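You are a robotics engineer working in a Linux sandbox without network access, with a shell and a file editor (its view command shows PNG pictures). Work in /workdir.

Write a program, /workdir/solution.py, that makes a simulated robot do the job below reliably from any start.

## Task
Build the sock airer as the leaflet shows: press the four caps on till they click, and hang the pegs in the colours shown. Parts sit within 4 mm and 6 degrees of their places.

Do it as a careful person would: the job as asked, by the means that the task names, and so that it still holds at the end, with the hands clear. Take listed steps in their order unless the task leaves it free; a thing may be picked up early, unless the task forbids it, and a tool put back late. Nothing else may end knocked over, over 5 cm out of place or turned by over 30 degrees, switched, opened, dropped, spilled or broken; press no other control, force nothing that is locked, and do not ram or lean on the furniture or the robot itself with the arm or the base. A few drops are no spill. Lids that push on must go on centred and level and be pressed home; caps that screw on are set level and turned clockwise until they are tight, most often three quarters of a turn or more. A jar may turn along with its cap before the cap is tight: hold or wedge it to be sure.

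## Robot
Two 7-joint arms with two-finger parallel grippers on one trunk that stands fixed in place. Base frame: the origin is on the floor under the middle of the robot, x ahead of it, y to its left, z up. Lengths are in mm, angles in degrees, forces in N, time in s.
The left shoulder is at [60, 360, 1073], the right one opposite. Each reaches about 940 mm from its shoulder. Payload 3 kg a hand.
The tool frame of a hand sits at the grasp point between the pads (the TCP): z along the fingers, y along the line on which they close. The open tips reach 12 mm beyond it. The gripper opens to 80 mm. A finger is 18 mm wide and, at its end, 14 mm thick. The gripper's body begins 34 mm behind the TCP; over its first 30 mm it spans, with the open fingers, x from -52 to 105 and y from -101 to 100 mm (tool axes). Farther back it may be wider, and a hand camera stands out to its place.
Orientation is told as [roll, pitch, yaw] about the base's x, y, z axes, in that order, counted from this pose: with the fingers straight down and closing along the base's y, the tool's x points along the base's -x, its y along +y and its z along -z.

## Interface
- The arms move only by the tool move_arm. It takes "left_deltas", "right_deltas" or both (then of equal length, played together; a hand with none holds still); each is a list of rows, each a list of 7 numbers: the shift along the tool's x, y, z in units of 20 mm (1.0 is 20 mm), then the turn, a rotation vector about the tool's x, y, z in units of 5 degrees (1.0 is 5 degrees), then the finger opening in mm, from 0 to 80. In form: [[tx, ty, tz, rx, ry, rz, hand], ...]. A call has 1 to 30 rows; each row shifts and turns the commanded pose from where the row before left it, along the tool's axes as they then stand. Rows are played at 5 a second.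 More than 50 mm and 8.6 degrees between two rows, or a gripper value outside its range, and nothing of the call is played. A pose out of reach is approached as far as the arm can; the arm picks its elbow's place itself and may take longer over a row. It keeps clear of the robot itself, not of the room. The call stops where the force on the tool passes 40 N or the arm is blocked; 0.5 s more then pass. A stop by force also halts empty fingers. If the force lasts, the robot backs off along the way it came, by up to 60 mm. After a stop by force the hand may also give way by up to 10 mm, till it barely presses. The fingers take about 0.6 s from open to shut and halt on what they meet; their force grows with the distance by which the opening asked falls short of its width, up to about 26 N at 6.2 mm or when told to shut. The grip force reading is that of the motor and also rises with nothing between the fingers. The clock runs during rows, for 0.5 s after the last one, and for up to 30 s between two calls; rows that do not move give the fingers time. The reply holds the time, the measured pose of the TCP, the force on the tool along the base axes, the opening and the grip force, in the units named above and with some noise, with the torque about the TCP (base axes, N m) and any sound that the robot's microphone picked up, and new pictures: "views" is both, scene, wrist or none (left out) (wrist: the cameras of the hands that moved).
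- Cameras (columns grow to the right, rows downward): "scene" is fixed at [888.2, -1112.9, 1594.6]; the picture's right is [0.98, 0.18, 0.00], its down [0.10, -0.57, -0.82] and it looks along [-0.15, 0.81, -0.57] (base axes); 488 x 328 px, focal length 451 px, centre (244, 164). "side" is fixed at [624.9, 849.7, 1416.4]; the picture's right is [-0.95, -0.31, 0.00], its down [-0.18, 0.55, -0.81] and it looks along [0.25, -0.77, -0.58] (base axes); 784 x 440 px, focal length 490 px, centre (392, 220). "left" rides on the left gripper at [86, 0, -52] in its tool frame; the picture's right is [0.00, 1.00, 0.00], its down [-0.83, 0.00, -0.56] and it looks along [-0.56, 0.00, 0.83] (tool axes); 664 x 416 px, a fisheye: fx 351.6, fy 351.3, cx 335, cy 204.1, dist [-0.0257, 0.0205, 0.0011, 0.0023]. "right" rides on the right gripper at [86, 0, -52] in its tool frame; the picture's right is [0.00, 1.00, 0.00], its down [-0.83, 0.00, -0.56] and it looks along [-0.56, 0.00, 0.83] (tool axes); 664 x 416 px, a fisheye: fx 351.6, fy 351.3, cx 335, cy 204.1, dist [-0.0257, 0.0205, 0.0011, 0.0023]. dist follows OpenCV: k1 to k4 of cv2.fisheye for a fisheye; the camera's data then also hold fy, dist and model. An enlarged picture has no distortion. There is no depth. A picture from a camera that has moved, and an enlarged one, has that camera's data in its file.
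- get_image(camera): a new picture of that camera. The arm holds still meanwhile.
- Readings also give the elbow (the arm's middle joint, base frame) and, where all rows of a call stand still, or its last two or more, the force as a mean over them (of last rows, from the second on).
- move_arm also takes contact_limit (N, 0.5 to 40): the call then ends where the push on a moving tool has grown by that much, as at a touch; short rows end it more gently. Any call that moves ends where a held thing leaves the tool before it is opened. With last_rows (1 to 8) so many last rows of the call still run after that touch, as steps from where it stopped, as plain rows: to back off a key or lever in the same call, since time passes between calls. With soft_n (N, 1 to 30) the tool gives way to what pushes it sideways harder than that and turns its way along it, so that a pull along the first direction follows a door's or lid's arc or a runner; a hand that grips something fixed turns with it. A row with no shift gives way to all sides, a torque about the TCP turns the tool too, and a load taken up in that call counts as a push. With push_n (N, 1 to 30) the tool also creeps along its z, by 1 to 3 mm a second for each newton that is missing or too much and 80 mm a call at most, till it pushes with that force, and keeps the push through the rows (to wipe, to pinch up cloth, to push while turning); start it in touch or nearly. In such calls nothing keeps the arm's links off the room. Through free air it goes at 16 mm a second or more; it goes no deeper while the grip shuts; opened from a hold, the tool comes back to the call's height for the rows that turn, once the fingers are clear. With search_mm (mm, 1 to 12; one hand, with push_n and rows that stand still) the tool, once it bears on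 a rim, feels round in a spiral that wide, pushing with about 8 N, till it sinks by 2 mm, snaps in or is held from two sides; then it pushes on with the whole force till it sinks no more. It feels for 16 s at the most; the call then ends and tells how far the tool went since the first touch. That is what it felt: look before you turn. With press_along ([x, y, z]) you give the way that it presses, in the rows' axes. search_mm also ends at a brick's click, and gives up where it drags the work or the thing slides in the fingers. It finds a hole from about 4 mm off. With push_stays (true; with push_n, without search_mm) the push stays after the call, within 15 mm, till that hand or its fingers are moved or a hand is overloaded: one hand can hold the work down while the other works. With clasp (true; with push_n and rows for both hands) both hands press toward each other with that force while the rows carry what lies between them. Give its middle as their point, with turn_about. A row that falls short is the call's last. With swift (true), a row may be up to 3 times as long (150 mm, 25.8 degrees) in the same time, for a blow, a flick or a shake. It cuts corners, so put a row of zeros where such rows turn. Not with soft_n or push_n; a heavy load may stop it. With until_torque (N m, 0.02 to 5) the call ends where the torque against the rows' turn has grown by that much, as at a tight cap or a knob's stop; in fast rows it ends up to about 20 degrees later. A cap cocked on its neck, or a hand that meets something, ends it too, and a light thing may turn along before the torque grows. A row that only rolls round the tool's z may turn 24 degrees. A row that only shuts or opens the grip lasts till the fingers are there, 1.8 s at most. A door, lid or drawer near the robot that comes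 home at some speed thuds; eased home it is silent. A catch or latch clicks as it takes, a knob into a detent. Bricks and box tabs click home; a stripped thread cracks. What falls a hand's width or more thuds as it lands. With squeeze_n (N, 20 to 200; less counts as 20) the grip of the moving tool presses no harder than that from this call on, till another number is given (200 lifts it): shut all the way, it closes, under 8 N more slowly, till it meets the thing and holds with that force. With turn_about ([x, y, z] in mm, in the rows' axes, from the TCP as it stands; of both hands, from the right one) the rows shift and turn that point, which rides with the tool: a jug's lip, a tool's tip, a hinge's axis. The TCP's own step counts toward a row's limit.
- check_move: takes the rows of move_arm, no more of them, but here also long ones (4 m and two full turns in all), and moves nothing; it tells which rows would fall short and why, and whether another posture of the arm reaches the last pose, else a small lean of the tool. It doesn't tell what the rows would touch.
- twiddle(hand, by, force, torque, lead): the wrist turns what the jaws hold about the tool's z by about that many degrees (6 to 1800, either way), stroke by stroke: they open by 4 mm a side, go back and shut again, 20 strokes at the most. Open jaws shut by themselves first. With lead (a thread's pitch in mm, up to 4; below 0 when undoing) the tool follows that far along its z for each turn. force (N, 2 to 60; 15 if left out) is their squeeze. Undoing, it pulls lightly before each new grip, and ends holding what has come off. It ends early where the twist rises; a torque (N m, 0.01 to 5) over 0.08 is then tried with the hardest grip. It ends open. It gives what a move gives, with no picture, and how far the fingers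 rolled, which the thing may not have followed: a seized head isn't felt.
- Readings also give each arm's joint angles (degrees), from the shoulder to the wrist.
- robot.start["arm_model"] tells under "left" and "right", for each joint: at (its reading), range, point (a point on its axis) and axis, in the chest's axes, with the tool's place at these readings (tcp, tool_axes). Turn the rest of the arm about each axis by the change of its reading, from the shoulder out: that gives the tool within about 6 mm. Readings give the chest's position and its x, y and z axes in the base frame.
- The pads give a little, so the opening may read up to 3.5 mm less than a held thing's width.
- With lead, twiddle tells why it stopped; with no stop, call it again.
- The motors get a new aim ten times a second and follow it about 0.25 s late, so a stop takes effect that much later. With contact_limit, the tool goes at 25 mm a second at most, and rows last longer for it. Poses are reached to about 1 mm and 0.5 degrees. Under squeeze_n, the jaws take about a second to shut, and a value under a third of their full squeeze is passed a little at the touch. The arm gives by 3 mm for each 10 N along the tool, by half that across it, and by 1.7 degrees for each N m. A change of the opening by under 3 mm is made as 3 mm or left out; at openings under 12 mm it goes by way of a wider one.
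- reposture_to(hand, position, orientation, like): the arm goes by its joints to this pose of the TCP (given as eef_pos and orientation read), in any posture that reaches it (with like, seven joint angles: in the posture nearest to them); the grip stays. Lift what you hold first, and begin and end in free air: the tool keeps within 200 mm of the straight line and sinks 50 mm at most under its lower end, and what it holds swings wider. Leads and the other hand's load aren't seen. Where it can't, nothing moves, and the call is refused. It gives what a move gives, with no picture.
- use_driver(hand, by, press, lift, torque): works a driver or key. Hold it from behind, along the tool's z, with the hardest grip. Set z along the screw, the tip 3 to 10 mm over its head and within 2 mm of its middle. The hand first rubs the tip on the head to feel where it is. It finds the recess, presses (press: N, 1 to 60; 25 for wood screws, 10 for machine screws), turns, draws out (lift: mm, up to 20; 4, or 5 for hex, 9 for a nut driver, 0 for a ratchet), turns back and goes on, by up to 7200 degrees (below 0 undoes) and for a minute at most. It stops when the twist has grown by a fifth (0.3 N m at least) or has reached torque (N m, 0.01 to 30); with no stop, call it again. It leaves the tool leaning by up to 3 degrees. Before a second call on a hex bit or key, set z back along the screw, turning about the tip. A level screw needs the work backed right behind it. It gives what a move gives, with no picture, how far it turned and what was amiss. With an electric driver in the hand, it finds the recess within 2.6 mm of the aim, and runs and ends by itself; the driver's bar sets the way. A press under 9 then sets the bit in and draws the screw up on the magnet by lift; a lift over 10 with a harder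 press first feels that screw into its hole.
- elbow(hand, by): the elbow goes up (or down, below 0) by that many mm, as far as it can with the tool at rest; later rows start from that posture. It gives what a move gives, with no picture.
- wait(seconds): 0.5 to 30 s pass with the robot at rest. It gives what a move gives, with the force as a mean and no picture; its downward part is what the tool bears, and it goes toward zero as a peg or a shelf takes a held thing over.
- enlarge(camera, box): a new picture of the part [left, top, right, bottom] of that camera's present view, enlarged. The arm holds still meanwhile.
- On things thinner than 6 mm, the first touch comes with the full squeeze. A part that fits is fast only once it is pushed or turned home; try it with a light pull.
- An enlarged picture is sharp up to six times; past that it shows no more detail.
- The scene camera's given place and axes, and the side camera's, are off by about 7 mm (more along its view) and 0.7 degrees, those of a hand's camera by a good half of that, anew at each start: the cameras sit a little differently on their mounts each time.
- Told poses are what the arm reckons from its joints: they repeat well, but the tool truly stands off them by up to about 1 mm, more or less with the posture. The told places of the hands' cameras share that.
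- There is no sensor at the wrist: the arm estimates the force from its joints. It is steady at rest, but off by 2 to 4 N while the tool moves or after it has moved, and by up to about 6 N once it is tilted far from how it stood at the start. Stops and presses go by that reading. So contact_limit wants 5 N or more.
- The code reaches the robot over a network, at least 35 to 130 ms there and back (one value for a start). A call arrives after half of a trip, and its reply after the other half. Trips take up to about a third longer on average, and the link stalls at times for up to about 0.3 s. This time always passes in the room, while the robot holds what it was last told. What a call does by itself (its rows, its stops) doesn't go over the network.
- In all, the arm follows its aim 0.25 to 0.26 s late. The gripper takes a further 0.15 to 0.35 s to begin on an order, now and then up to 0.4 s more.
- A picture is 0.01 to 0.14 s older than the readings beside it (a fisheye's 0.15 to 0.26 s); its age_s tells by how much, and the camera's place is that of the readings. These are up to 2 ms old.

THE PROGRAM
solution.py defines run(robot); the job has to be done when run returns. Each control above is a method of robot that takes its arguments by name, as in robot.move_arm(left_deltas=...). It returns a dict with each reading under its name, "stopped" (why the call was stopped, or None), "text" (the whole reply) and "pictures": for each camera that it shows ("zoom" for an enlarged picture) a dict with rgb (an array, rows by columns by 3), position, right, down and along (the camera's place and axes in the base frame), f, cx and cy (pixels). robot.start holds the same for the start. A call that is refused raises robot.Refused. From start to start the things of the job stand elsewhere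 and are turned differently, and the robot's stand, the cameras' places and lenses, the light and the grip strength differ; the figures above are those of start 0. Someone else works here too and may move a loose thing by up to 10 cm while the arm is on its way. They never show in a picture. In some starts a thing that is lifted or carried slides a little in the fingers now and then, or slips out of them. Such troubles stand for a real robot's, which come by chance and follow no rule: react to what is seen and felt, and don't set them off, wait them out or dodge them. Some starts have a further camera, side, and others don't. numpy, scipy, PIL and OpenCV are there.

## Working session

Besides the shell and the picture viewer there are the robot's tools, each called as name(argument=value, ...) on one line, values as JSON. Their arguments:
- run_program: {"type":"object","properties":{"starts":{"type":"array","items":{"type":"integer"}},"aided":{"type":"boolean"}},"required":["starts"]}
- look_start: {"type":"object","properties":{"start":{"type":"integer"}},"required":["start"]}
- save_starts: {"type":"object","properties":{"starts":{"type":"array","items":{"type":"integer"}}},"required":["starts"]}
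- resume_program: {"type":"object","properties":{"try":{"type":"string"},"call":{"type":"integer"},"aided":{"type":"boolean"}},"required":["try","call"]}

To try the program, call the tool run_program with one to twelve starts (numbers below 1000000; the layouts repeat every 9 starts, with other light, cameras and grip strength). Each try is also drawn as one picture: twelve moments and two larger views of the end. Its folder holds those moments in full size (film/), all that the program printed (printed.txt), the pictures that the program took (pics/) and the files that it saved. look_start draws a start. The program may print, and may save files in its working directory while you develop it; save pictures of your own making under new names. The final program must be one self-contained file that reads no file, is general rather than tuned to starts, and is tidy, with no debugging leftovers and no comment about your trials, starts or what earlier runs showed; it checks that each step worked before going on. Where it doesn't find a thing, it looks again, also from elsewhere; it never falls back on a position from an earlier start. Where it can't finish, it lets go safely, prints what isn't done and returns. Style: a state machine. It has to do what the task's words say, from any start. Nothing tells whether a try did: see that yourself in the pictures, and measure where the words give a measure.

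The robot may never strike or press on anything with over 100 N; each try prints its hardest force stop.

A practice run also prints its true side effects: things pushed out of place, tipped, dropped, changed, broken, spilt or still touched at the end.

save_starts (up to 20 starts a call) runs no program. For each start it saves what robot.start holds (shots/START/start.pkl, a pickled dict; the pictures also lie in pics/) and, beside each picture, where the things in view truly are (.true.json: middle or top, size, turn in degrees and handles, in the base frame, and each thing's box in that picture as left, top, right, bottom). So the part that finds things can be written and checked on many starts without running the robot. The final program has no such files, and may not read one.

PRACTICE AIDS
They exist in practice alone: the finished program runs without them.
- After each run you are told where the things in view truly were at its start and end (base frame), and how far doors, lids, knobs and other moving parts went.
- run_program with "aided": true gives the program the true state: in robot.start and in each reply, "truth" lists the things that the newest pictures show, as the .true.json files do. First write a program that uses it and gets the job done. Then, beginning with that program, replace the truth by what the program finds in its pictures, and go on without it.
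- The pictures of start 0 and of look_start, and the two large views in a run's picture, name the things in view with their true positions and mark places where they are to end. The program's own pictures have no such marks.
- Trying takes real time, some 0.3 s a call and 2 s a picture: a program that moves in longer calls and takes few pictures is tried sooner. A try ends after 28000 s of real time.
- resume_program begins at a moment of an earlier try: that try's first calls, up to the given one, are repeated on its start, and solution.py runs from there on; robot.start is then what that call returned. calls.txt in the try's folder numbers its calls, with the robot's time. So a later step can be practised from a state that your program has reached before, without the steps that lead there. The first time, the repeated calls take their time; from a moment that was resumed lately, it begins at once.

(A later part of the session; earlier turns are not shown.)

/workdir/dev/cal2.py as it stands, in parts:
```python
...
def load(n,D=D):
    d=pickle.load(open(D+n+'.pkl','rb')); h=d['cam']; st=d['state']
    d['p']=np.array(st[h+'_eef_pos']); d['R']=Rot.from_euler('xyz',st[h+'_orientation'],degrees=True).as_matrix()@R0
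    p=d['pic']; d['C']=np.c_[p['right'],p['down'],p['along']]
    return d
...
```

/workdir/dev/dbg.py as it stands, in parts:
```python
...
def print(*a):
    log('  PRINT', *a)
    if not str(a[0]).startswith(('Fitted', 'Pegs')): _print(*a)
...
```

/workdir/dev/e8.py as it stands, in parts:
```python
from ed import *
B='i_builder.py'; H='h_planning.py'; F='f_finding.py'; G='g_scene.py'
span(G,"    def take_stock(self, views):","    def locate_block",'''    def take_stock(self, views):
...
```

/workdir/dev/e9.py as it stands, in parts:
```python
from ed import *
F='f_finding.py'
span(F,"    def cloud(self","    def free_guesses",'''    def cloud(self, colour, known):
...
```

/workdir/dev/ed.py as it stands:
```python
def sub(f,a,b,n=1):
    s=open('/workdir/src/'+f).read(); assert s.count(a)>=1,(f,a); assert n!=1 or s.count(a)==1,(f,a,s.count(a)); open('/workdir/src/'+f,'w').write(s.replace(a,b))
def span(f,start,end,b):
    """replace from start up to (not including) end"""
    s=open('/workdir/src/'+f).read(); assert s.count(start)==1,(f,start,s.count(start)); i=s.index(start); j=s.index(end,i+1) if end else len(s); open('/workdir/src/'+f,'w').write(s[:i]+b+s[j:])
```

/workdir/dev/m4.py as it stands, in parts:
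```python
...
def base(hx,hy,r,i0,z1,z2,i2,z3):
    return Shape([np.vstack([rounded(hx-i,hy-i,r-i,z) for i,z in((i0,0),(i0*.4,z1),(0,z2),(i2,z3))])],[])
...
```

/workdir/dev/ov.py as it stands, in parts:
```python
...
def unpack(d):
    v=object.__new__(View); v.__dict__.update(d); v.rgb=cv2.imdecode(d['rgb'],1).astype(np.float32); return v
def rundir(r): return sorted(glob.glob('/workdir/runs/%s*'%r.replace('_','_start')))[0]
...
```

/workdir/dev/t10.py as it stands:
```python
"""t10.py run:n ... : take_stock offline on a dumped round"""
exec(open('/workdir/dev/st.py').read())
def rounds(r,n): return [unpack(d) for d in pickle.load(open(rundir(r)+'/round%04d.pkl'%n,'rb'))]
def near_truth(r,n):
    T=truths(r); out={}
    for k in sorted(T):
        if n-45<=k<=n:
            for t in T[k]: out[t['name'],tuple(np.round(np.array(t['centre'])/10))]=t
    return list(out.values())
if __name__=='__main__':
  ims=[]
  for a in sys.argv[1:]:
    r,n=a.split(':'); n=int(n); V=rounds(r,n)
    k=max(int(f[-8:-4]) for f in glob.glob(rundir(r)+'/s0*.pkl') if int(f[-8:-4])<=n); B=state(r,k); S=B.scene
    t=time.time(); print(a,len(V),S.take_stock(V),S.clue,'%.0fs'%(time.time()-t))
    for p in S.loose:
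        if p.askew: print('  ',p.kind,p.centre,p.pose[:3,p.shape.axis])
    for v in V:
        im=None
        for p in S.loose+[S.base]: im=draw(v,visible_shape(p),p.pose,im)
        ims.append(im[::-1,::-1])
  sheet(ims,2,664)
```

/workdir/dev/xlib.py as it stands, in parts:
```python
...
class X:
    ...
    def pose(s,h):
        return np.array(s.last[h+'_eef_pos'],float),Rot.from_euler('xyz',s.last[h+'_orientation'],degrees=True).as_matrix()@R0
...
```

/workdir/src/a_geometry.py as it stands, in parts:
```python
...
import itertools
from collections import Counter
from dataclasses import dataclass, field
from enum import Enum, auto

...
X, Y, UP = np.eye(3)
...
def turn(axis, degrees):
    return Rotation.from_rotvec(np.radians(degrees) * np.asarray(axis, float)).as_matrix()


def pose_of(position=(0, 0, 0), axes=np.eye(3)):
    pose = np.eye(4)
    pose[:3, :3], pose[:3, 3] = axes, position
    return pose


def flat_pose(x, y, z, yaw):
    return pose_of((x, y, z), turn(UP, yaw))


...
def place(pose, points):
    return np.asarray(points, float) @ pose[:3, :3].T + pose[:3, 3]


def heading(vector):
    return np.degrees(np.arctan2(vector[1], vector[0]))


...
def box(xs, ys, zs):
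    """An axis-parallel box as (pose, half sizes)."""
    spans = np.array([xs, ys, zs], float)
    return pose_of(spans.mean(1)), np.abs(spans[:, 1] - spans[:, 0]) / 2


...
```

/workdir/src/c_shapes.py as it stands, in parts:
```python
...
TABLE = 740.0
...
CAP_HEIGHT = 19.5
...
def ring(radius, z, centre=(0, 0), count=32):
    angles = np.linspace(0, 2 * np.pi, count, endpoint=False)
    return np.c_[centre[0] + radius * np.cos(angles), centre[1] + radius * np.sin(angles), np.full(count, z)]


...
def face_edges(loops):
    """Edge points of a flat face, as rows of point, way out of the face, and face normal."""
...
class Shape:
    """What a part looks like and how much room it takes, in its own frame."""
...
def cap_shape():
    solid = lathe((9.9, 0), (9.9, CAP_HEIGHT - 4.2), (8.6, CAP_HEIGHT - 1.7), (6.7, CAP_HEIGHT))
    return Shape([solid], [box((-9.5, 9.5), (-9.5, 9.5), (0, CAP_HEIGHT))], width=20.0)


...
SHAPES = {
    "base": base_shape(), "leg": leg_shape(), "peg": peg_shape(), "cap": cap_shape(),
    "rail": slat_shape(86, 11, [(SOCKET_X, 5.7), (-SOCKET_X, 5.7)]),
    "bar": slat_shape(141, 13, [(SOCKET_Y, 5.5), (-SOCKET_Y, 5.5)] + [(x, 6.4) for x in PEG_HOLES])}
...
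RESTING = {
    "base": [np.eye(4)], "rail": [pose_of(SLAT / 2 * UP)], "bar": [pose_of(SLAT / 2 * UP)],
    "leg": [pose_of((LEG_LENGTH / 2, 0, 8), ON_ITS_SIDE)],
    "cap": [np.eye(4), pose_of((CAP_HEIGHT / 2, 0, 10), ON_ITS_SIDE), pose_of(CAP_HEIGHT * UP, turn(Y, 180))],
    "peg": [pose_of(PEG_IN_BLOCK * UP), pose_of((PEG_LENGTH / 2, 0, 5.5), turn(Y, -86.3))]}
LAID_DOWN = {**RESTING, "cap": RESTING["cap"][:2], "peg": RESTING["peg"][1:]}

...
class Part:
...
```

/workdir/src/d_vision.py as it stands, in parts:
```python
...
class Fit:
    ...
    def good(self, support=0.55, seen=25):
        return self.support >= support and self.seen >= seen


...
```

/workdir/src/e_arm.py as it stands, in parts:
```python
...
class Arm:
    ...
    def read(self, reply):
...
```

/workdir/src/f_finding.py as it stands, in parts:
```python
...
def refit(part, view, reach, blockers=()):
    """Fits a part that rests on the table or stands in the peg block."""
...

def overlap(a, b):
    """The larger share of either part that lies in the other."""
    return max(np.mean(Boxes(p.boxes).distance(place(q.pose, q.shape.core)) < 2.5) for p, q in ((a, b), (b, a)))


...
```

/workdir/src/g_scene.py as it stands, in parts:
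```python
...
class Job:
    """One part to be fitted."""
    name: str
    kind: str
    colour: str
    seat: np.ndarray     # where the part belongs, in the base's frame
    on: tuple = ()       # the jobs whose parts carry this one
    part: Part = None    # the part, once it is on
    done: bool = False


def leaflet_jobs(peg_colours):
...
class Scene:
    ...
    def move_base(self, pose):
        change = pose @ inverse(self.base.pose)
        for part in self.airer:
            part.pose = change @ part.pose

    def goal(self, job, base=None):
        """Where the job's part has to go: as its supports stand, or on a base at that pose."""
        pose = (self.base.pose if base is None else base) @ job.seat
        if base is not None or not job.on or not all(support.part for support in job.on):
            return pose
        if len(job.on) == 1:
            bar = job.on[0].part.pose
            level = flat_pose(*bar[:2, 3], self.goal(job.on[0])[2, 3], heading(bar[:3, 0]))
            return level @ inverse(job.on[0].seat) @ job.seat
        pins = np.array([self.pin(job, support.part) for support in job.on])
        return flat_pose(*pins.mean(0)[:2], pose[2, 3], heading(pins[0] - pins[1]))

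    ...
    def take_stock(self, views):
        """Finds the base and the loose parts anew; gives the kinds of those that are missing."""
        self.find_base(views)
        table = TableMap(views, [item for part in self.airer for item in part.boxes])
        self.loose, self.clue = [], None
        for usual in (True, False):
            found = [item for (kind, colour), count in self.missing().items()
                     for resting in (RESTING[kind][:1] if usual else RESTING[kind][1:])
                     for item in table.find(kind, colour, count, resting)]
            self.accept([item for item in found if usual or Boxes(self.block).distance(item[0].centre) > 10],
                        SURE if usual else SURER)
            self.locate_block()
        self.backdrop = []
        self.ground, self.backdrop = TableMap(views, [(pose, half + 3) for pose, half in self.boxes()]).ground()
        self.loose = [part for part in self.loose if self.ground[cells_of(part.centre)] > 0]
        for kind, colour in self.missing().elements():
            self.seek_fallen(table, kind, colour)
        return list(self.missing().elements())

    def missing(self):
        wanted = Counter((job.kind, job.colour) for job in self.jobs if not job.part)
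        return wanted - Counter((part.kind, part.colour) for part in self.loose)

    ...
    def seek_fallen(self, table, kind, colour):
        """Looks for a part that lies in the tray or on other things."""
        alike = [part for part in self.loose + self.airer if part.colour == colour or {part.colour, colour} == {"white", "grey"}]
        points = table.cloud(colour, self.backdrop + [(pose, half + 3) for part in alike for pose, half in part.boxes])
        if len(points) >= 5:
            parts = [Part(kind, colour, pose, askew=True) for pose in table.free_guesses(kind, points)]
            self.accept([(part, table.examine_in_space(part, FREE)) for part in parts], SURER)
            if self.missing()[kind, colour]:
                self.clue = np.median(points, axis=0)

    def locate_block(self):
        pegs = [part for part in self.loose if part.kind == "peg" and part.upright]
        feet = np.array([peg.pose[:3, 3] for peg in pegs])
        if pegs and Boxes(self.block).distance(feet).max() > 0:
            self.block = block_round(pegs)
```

View /workdir/view/a.png

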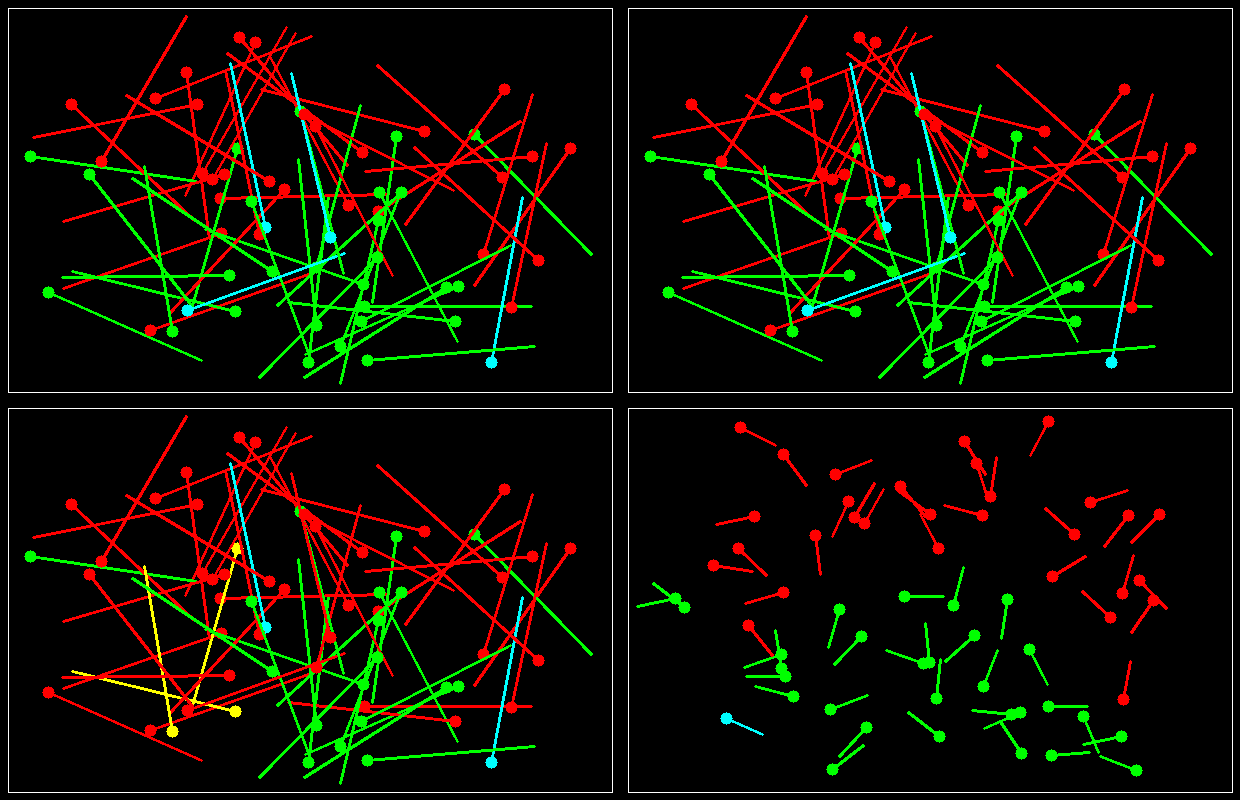

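```bash
cd /workdir/dev; cat > e10.py <<'E'
from ed import *
A='a_geometry.py'; C='c_shapes.py'; B='i_builder.py'; H='h_planning.py'; F='f_finding.py'; G='g_scene.py'
sub(A,"from collections import Counter\n","from collections import Counter\nfrom contextlib import contextmanager\n")
# ---- caps
sub(C,"    return Shape([solid], [box((-9.5, 9.5), (-9.5, 9.5), (0, CAP_HEIGHT))], width=20.0)",
"    bore = face_edges([(ring(6, 0), 1.3, True, -UP)])\n    return Shape([solid], [box((-9.5, 9.5), (-9.5, 9.5), (0, CAP_HEIGHT))], bore, width=20.0)")
sub(C,'''LAID_DOWN = {**RESTING, "cap": RESTING["cap"][:2], "peg": RESTING["peg"][1:]}''',
'''# No grasp turns a cap from its top right onto its side, so it is let go at a tilt and tips over.
TIPPING_CAP = pose_of((8, 0, 16.5), turn(Y, -120))
LAID_DOWN = {**RESTING, "cap": RESTING["cap"][:2] + [TIPPING_CAP], "peg": RESTING["peg"][1:]}''')
sub(F,"def overlap(a, b):",'''def refit_cap(cap, view, blockers):
    """Fits a cap that may stand, lie or be upside down; from afar these look alike."""
    foot = cap.centre - CAP_HEIGHT / 2 * UP
    poses = [flat_pose(*foot, yaw) @ resting for resting, yaws in zip(RESTING["cap"], ([0], range(0, 360, 30), [0]))
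             for yaw in yaws]
    as_known = refit(cap, view, 7, blockers)
    best = max((refit(Part("cap", cap.colour, pose), view, 5, blockers) for pose in poses),
               key=lambda fit: fit.seen * (fit.support - 0.6))
    gain = best.seen * (best.support - 0.6) - as_known.seen * (as_known.support - 0.6)
    return best if gain > 4 and best.good(0.7) else as_known


def overlap(a, b):''')
# ---- scene
sub(G,"    done: bool = False\n","    done: bool = False\n    given_up: bool = False\n")
sub(G,"    def goal(self, job, base=None):",'''    @contextmanager
    def airer_at(self, site):
        """Supposes for a moment that the airer stands there."""
        before = self.base.pose
        self.move_base(site)
        yield
        self.move_base(before)

    def goal(self, job, base=None):''')
sub(G,"            self.seek_fallen(table, kind, colour)\n","            self.seek_fallen(table, kind, colour)\n")
span(G,"            if self.missing()[kind, colour]:\n                self.clue","    def locate_block",'''            self.clue = np.median(points, axis=0) if self.missing()[kind, colour] else self.loose[-1].centre

''')
E
python3 e10.py; cat > t20.py <<'E'
exec(open('/workdir/dev/t10.py').read().split("if __name__")[0])
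for r in ('023_0','023_4','023_7','024_4'):
    C=pickle.load(open(rundir(r)+'/caps.pkl','rb')); V=pickle.load(open(rundir(r)+'/capviews.pkl','rb')); out=[]
    for k,d in V:
        v=unpack(d); c=place(C[k],SHAPES['cap'].centre); z=TABLE+6*(k==3); res=[]
        for start in (np.eye(4),RESTING['cap'][1]):
            cap=Part('cap','teal',flat_pose(c[0]+1,c[1]-1,z,40)@start); f=refit_cap(cap,v,[]); a=f.pose[:3,2]
            res.append('%s %.2f/%d'%('up' if a[2]>.9 else 'DOWN' if a[2]<-.9 else 'L%d'%heading(a),f.support,f.seen))
        out.append('%d: %s'%(k,', '.join(res)))
    print(r,heading(C[3][:3,2])); print('   '+'\n   '.join(' | '.join(out[i:i+4]) for i in range(0,len(out),4)))
E
python3 t20.py
```

```text
023_0 174.31357585811023
   0: up 0.80/50, up 0.84/50 | 0: up 1.00/51, up 0.96/51 | 0: up 0.98/47, up 0.98/47 | 0: up 1.00/44, up 1.00/44
   1: up 1.00/52, up 1.00/52 | 1: up 1.00/52, up 1.00/52 | 1: up 1.00/45, up 1.00/45 | 1: up 1.00/45, up 1.00/45
   2: up 0.96/46, up 0.96/46 | 2: up 0.96/52, up 0.92/52 | 2: up 1.00/44, up 1.00/45 | 2: up 1.00/45, up 1.00/45
   3: up 0.54/52, L-139 0.17/52 | 3: up 0.35/49, L-141 0.31/52 | 3: up 0.86/44, up 0.91/44 | 3: up 1.00/45, up 1.00/45
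023_4 30.858986985425155
   0: up 1.00/45, up 1.00/45 | 0: up 0.96/49, up 0.94/49 | 0: up 1.00/43, up 1.00/43 | 0: up 1.00/45, up 0.98/46
   1: up 0.98/48, up 0.98/48 | 1: up 0.98/50, up 1.00/50 | 1: up 1.00/43, up 1.00/43 | 1: up 1.00/43, up 1.00/43
   2: up 1.00/43, up 1.00/43 | 2: up 0.88/48, up 0.88/48 | 2: up 1.00/43, up 1.00/43 | 2: up 1.00/43, up 1.00/43
   3: up 0.42/50, L-138 0.29/52 | 3: up 0.44/48, L-140 0.37/49 | 3: up 0.95/43, up 0.93/43 | 3: up 1.00/43, up 1.00/43
023_7 -4.569413544061389
   0: up 1.00/45, up 1.00/45 | 0: up 1.00/47, up 1.00/47 | 0: up 1.00/47, up 1.00/47 | 0: up 1.00/45, up 1.00/45
   1: up 1.00/45, up 1.00/45 | 1: up 0.92/52, up 0.94/52 | 1: up 1.00/36, up 1.00/36 | 1: up 1.00/45, up 1.00/45
   2: up 1.00/45, up 1.00/45 | 2: up 0.94/50, up 0.94/50 | 2: up 0.86/50, up 0.74/50 | 2: up 1.00/45, up 1.00/45
   3: up 0.66/50, L-141 0.35/52 | 3: up 0.68/50, L-140 0.44/54 | 3: up 0.96/45, up 0.93/45 | 3: up 1.00/45, up 1.00/45
024_4 131.3498882307961
   0: up 1.00/43, up 1.00/43 | 0: up 1.00/46, up 1.00/46 | 0: up 1.00/43, up 1.00/43 | 0: up 1.00/46, up 1.00/46
   1: L179 0.97/31, L-179 0.97/31 | 1: L178 1.00/31, L178 1.00/31 | 1: L177 0.71/51, L177 0.73/51 | 2: up 0.34/44, L-178 0.71/51
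   2: up 0.78/49, up 0.78/49 | 2: L-179 0.86/51, L-179 0.86/51 | 2: L179 0.90/50, L179 0.92/50 | 3: up 0.48/44, L-140 0.58/48
   3: up 0.51/47, L-143 0.42/50 | 3: L128 0.78/49, L128 0.78/49 | 3: L127 0.85/48, L127 0.88/48
```

```bash
cd /workdir; ls; wc -l src/*.py; cat src/a_geometry.py src/b_kinematics.py
```

```text
dev
pics
runs
shots
solution.py
src
src_ctx4
start0
view
   149 src/a_geometry.py
   123 src/b_kinematics.py
   213 src/c_shapes.py
   218 src/d_vision.py
   179 src/e_arm.py
   285 src/f_finding.py
   152 src/g_scene.py
   436 src/h_planning.py
   411 src/i_builder.py
  2166 total
"""Builds the sock airer that the leaflet shows.

The job runs as a state machine (class Builder).  Lengths are in mm, angles in
degrees, poses are 4 x 4 matrices in the robot's base frame.
"""
import itertools
from collections import Counter
from contextlib import contextmanager
from dataclasses import dataclass, field
from enum import Enum, auto

import cv2
import numpy as np
from scipy.spatial.transform import Rotation

# --------------------------------------------------------------------------
# Geometry
# --------------------------------------------------------------------------

X, Y, UP = np.eye(3)
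FINGERS_DOWN = np.diag([-1.0, 1.0, -1.0])


class Trouble(Exception):
    """A step did not work out; the state machine looks again and retries."""


def unit(v):
    v = np.asarray(v, float)
    return v / np.maximum(np.linalg.norm(v, axis=-1, keepdims=True), 1e-9)


def turn(axis, degrees):
    return Rotation.from_rotvec(np.radians(degrees) * np.asarray(axis, float)).as_matrix()


def pose_of(position=(0, 0, 0), axes=np.eye(3)):
    pose = np.eye(4)
    pose[:3, :3], pose[:3, 3] = axes, position
    return pose


def flat_pose(x, y, z, yaw):
    return pose_of((x, y, z), turn(UP, yaw))


def shifted(pose, by):
    pose = np.array(pose, float)
    pose[..., :3, 3] += by
    return pose


def raised(pose, by):
    return shifted(pose, by * UP)


def inverse(pose):
    return np.linalg.inv(pose)


def place(pose, points):
    return np.asarray(points, float) @ pose[:3, :3].T + pose[:3, 3]


def heading(vector):
    return np.degrees(np.arctan2(vector[1], vector[0]))


def direction(degrees):
    return turn(UP, degrees) @ X


def wrapped(degrees, period=360.0):
    return (degrees + period / 2) % period - period / 2


def angle_between(a, b):
    return np.degrees(np.arccos(np.clip(unit(a) @ unit(b), -1, 1)))


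def apart(a, b):
    """Distance and angle between two poses."""
    angle = Rotation.from_matrix(a[:3, :3].T @ b[:3, :3]).magnitude()
    return np.linalg.norm(a[:3, 3] - b[:3, 3]), np.degrees(angle)


def aligning(a, b):
    """The shortest rotation that takes direction a to direction b."""
    axis = np.cross(a, b)
    if np.linalg.norm(axis) < 1e-6:
        axis = np.cross(a, X if abs(unit(a)[0]) < 0.9 else Y)
    return turn(unit(axis), angle_between(a, b))


def hand_axes(yaw, lean=0.0):
    """Tool axes: straight down, turned by yaw, then leant so that the camera rises."""
    return turn(UP, yaw) @ turn(Y, lean) @ FINGERS_DOWN


def grid(*ranges):
    return np.array(list(itertools.product(*ranges)), float)


class Boxes:
    """A set of oriented boxes, for clearances and lines of sight."""
    FAR = 110.0

    def __init__(self, items):
        self.poses = np.array([pose for pose, _ in items]).reshape(-1, 4, 4)
        self.halves = np.array([half for _, half in items], float).reshape(-1, 3)
        self.spans = np.einsum("nab,nb->na", np.abs(self.poses[:, :3, :3]), self.halves)

    def distance(self, points):
        """Signed distance from each point to the nearest box, up to FAR."""
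        points = np.asarray(points, np.float32)
        flat = points.reshape(-1, 3)
        nearest = np.full(len(flat), self.FAR, np.float32)
        low, high = flat.min(0, initial=1e9) - self.FAR, flat.max(0, initial=-1e9) + self.FAR
        near = np.all((self.poses[:, :3, 3] + self.spans > low) & (self.poses[:, :3, 3] - self.spans < high), axis=1)
        for pose, half in zip(self.poses[near].astype(np.float32), self.halves[near].astype(np.float32)):
            a, b, c = (np.abs((flat - pose[:3, 3]) @ pose[:3, :3]) - half).T
            outside = np.sqrt(np.maximum(a, 0) ** 2 + np.maximum(b, 0) ** 2 + np.maximum(c, 0) ** 2)
            nearest = np.minimum(nearest, outside + np.minimum(np.maximum(np.maximum(a, b), c), 0))
        return nearest.reshape(points.shape[:-1])

    def first_hit(self, eye, rays, margin=0.0):
        """How far each ray runs from the eye before it meets a box."""
        nearest = np.full(len(rays), 1e4)
        for pose, half in zip(self.poses, self.halves + margin):
            start, ray = (eye - pose[:3, 3]) @ pose[:3, :3], rays @ pose[:3, :3] + 1e-12
            a, b = (-half - start) / ray, (half - start) / ray
            enter, leave = np.minimum(a, b).max(1), np.maximum(a, b).min(1)
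            nearest = np.where((enter < leave) & (leave > 0), np.minimum(enter, nearest), nearest)
        return nearest

    def hide(self, eye, points, margin=0.0):
        """Which points have a box between them and the eye."""
        return self.first_hit(eye, unit(points - eye), margin) < np.linalg.norm(points - eye, axis=1) - 1.5 * margin


def box(xs, ys, zs):
    """An axis-parallel box as (pose, half sizes)."""
    spans = np.array([xs, ys, zs], float)
    return pose_of(spans.mean(1)), np.abs(spans[:, 1] - spans[:, 0]) / 2


def placed_boxes(pose, items):
    return [(pose @ local, half) for local, half in items]


# --------------------------------------------------------------------------
# The arm's kinematics and bulk
# --------------------------------------------------------------------------

TIP = 12.1            # how far the finger tips reach beyond the TCP
FINGER_HALF = 9.0     # half of a finger's width
REST_POSTURE = np.array([0.0, 30.0, 0.0, 120.0, 0.0, 40.0, 0.0])
ELBOW_BEND = 46.0     # least bend of the elbow; straighter, the arm sticks


def balls(points, radius):
    return np.c_[points, np.full(len(points), radius)]


def finger_balls(opening):
    tips = grid((-7, 0, 7), (2, 7, 12.4), (10.1, 4, -3))
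    shanks = grid((-6, 6), (5, 16), (-14,)), grid((-6, 6), (8, 22), (-27,))
    one = np.vstack([balls(tips, 2), balls(shanks[0], 5), balls(shanks[1], 6)])
    one[:, 1] += opening / 2
    return np.vstack([one, one * (1, -1, 1, 1)])


PALM_BALLS = np.vstack([
    balls(grid((-9, 9), np.linspace(-88, 88, 9), (-48,)), 14),
    balls(grid((0,), np.linspace(-72, 72, 5), (-78,)), 32),
    balls(grid((-38,), (-14, 14), (-58, -78, -98)), 15),
    [(92, 0, -62, 21), (70, 0, -82, 11), (50, 0, -96, 11)],
    balls(grid((0,), (0,), (-130, -170, -210, -245)), 52),
    balls(grid((0,), (-60, 60), (-122,)), 30)])


def hand_boxes(opening):
    """What the hand hides from its own camera, in the tool frame."""
    items = [box((-32, 32), (-102, 102), (-105, -38)), box((-18, 18), (-102, 102), (-40, -33))]
    for side in (1, -1):
        inner = opening / 2
        items.append(box((-9.5, 9.5), (side * inner, side * (inner + 14.5)), (-10, 9.5)))
        items.append(box((-11, 11), (side * (inner + 6), side * (inner + 28)), (-36, -6)))
    return items


class Kinematics:
    """Forward and inverse kinematics of one arm, for many poses at a time."""

    def __init__(self, model, chest, inward):
        self.at = np.array(model["at"], float)
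        self.low, self.high = np.array(model["range"], float).T
        self.points = place(chest, model["point"])
        self.axes = unit(np.array(model["axis"]) @ chest[:3, :3].T)
        axes = Rotation.from_matrix(np.array(model["tool_axes"]).T).as_matrix()
        self.tool = chest @ pose_of(model["tcp"], axes)
        self.shoulder = self.points[0]
        self.link_balls = self._link_balls(inward)

    def _link_balls(self, inward):
        """Balls round the forearm and wrist; the forearm's strut lies on the inner side."""
        wrist, back = self.points[5], unit(self.points[3] - self.points[5])
        along = self.axes[4] * np.sign(self.axes[4] @ back)
        strut = self.axes[5] * np.sign(self.axes[5] @ self.axes[3]) * inward
        spots = [(0, -5, 58), (0, 35, 58), (0, 75, 55), (55, 85, 42), (110, 80, 40), (165, 55, 52),
                 (215, 10, 62), (280, 0, 62), (345, 0, 62)]
        items = [(*(wrist + a * along + b * strut), r) for a, b, r in spots]
        return np.array(items + [(*(self.points[3] + b * strut), 68) for b in (-50, 50)])

    def links(self, joints):
        """The motion of each link from the model's posture: (7, n, 4, 4)."""
        motion, result = np.broadcast_to(np.eye(4), (len(joints), 4, 4)), []
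        for point, axis, angle in zip(self.points, self.axes, np.radians(joints - self.at).T):
            cross = np.cross(np.eye(3), axis)
            step = np.tile(np.eye(4), (len(joints), 1, 1))
            step[:, :3, :3] += (np.sin(angle)[:, None, None] * cross
                                + (1 - np.cos(angle))[:, None, None] * (cross @ cross))
            step[:, :3, 3] = point - step[:, :3, :3] @ point
            motion = motion @ step
            result.append(motion)
        return np.array(result)

    def _linearised(self, joints, poses):
        links = self.links(joints)
        tool = links[-1] @ self.tool
        axes = np.einsum("jnab,jb->nja", links[:, :, :3, :3], self.axes)
        points = np.einsum("jnab,jb->nja", links[:, :, :3, :3], self.points)
        points += links[:, :, :3, 3].transpose(1, 0, 2)
        jacobian = np.concatenate([np.cross(axes, tool[:, None, :3, 3] - points) / 400, axes], 2)
        turns = Rotation.from_matrix(poses[:, :3, :3] @ tool[:, :3, :3].transpose(0, 2, 1)).as_rotvec()
        return jacobian.transpose(0, 2, 1), np.c_[(poses[:, :3, 3] - tool[:, :3, 3]) / 400, turns]

    def first_guess(self, poses):
        joints = np.tile(self.at, (len(poses), 1))
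        joints[:, :6] = (0, 35, 0, 95, 0, 50)
        offset = poses[:, :3, 3] - self.shoulder
        joints[:, 0] = np.degrees(np.arctan2(offset[:, 1], offset[:, 0])) * np.sign(self.axes[0][2])
        links = self.links(joints)
        change = (links[-1] @ self.tool)[:, :3, :3].transpose(0, 2, 1) @ poses[:, :3, :3]
        roll = np.degrees(np.arctan2(change[:, 1, 0] - change[:, 0, 1], change[:, 0, 0] + change[:, 1, 1]))
        middle = (self.low[6] + self.high[6]) / 2
        roll *= np.sign(self.axes[6] @ self.tool[:3, 2])
        joints[:, 6] = middle + wrapped(joints[:, 6] + roll - middle)
        return joints

    def solve(self, poses, guess=None, rounds=30):
        """The postures that the arm would take at these poses, and their margins in degrees."""
        poses = np.asarray(poses)
        joints = self.first_guess(poses) if guess is None else np.array(guess, float)
        for _ in range(rounds):
            jacobian, error = self._linearised(joints, poses)
            pull = -0.4 * np.radians(joints - REST_POSTURE)
            rest = error - np.einsum("nab,nb->na", jacobian, pull)
            gram = jacobian @ jacobian.transpose(0, 2, 1) + 1e-4 * np.eye(6)
            step = pull + np.einsum("nab,na->nb", jacobian, np.linalg.solve(gram, rest[..., None])[..., 0])
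            joints += np.degrees(step / np.maximum(1, np.abs(step).max(1, keepdims=True) / 0.35))
            joints[:, 3] = np.maximum(joints[:, 3], ELBOW_BEND - 10)
        margins = np.minimum(joints - self.low, self.high - joints).min(1) - 8
        margins = np.minimum(margins, joints[:, 3] - ELBOW_BEND)
        missed = np.linalg.norm(self._linearised(joints, poses)[1], axis=1) > 0.02
        return joints, np.where(missed, -90.0, margins)

    def arm_balls(self, joints):
        """Centres of the forearm's balls in these postures: (n, balls, 3)."""
        forearm = self.links(joints)[4]
        return self.link_balls[:, :3] @ forearm[:, :3, :3].transpose(0, 2, 1) + forearm[:, None, :3, 3]
```

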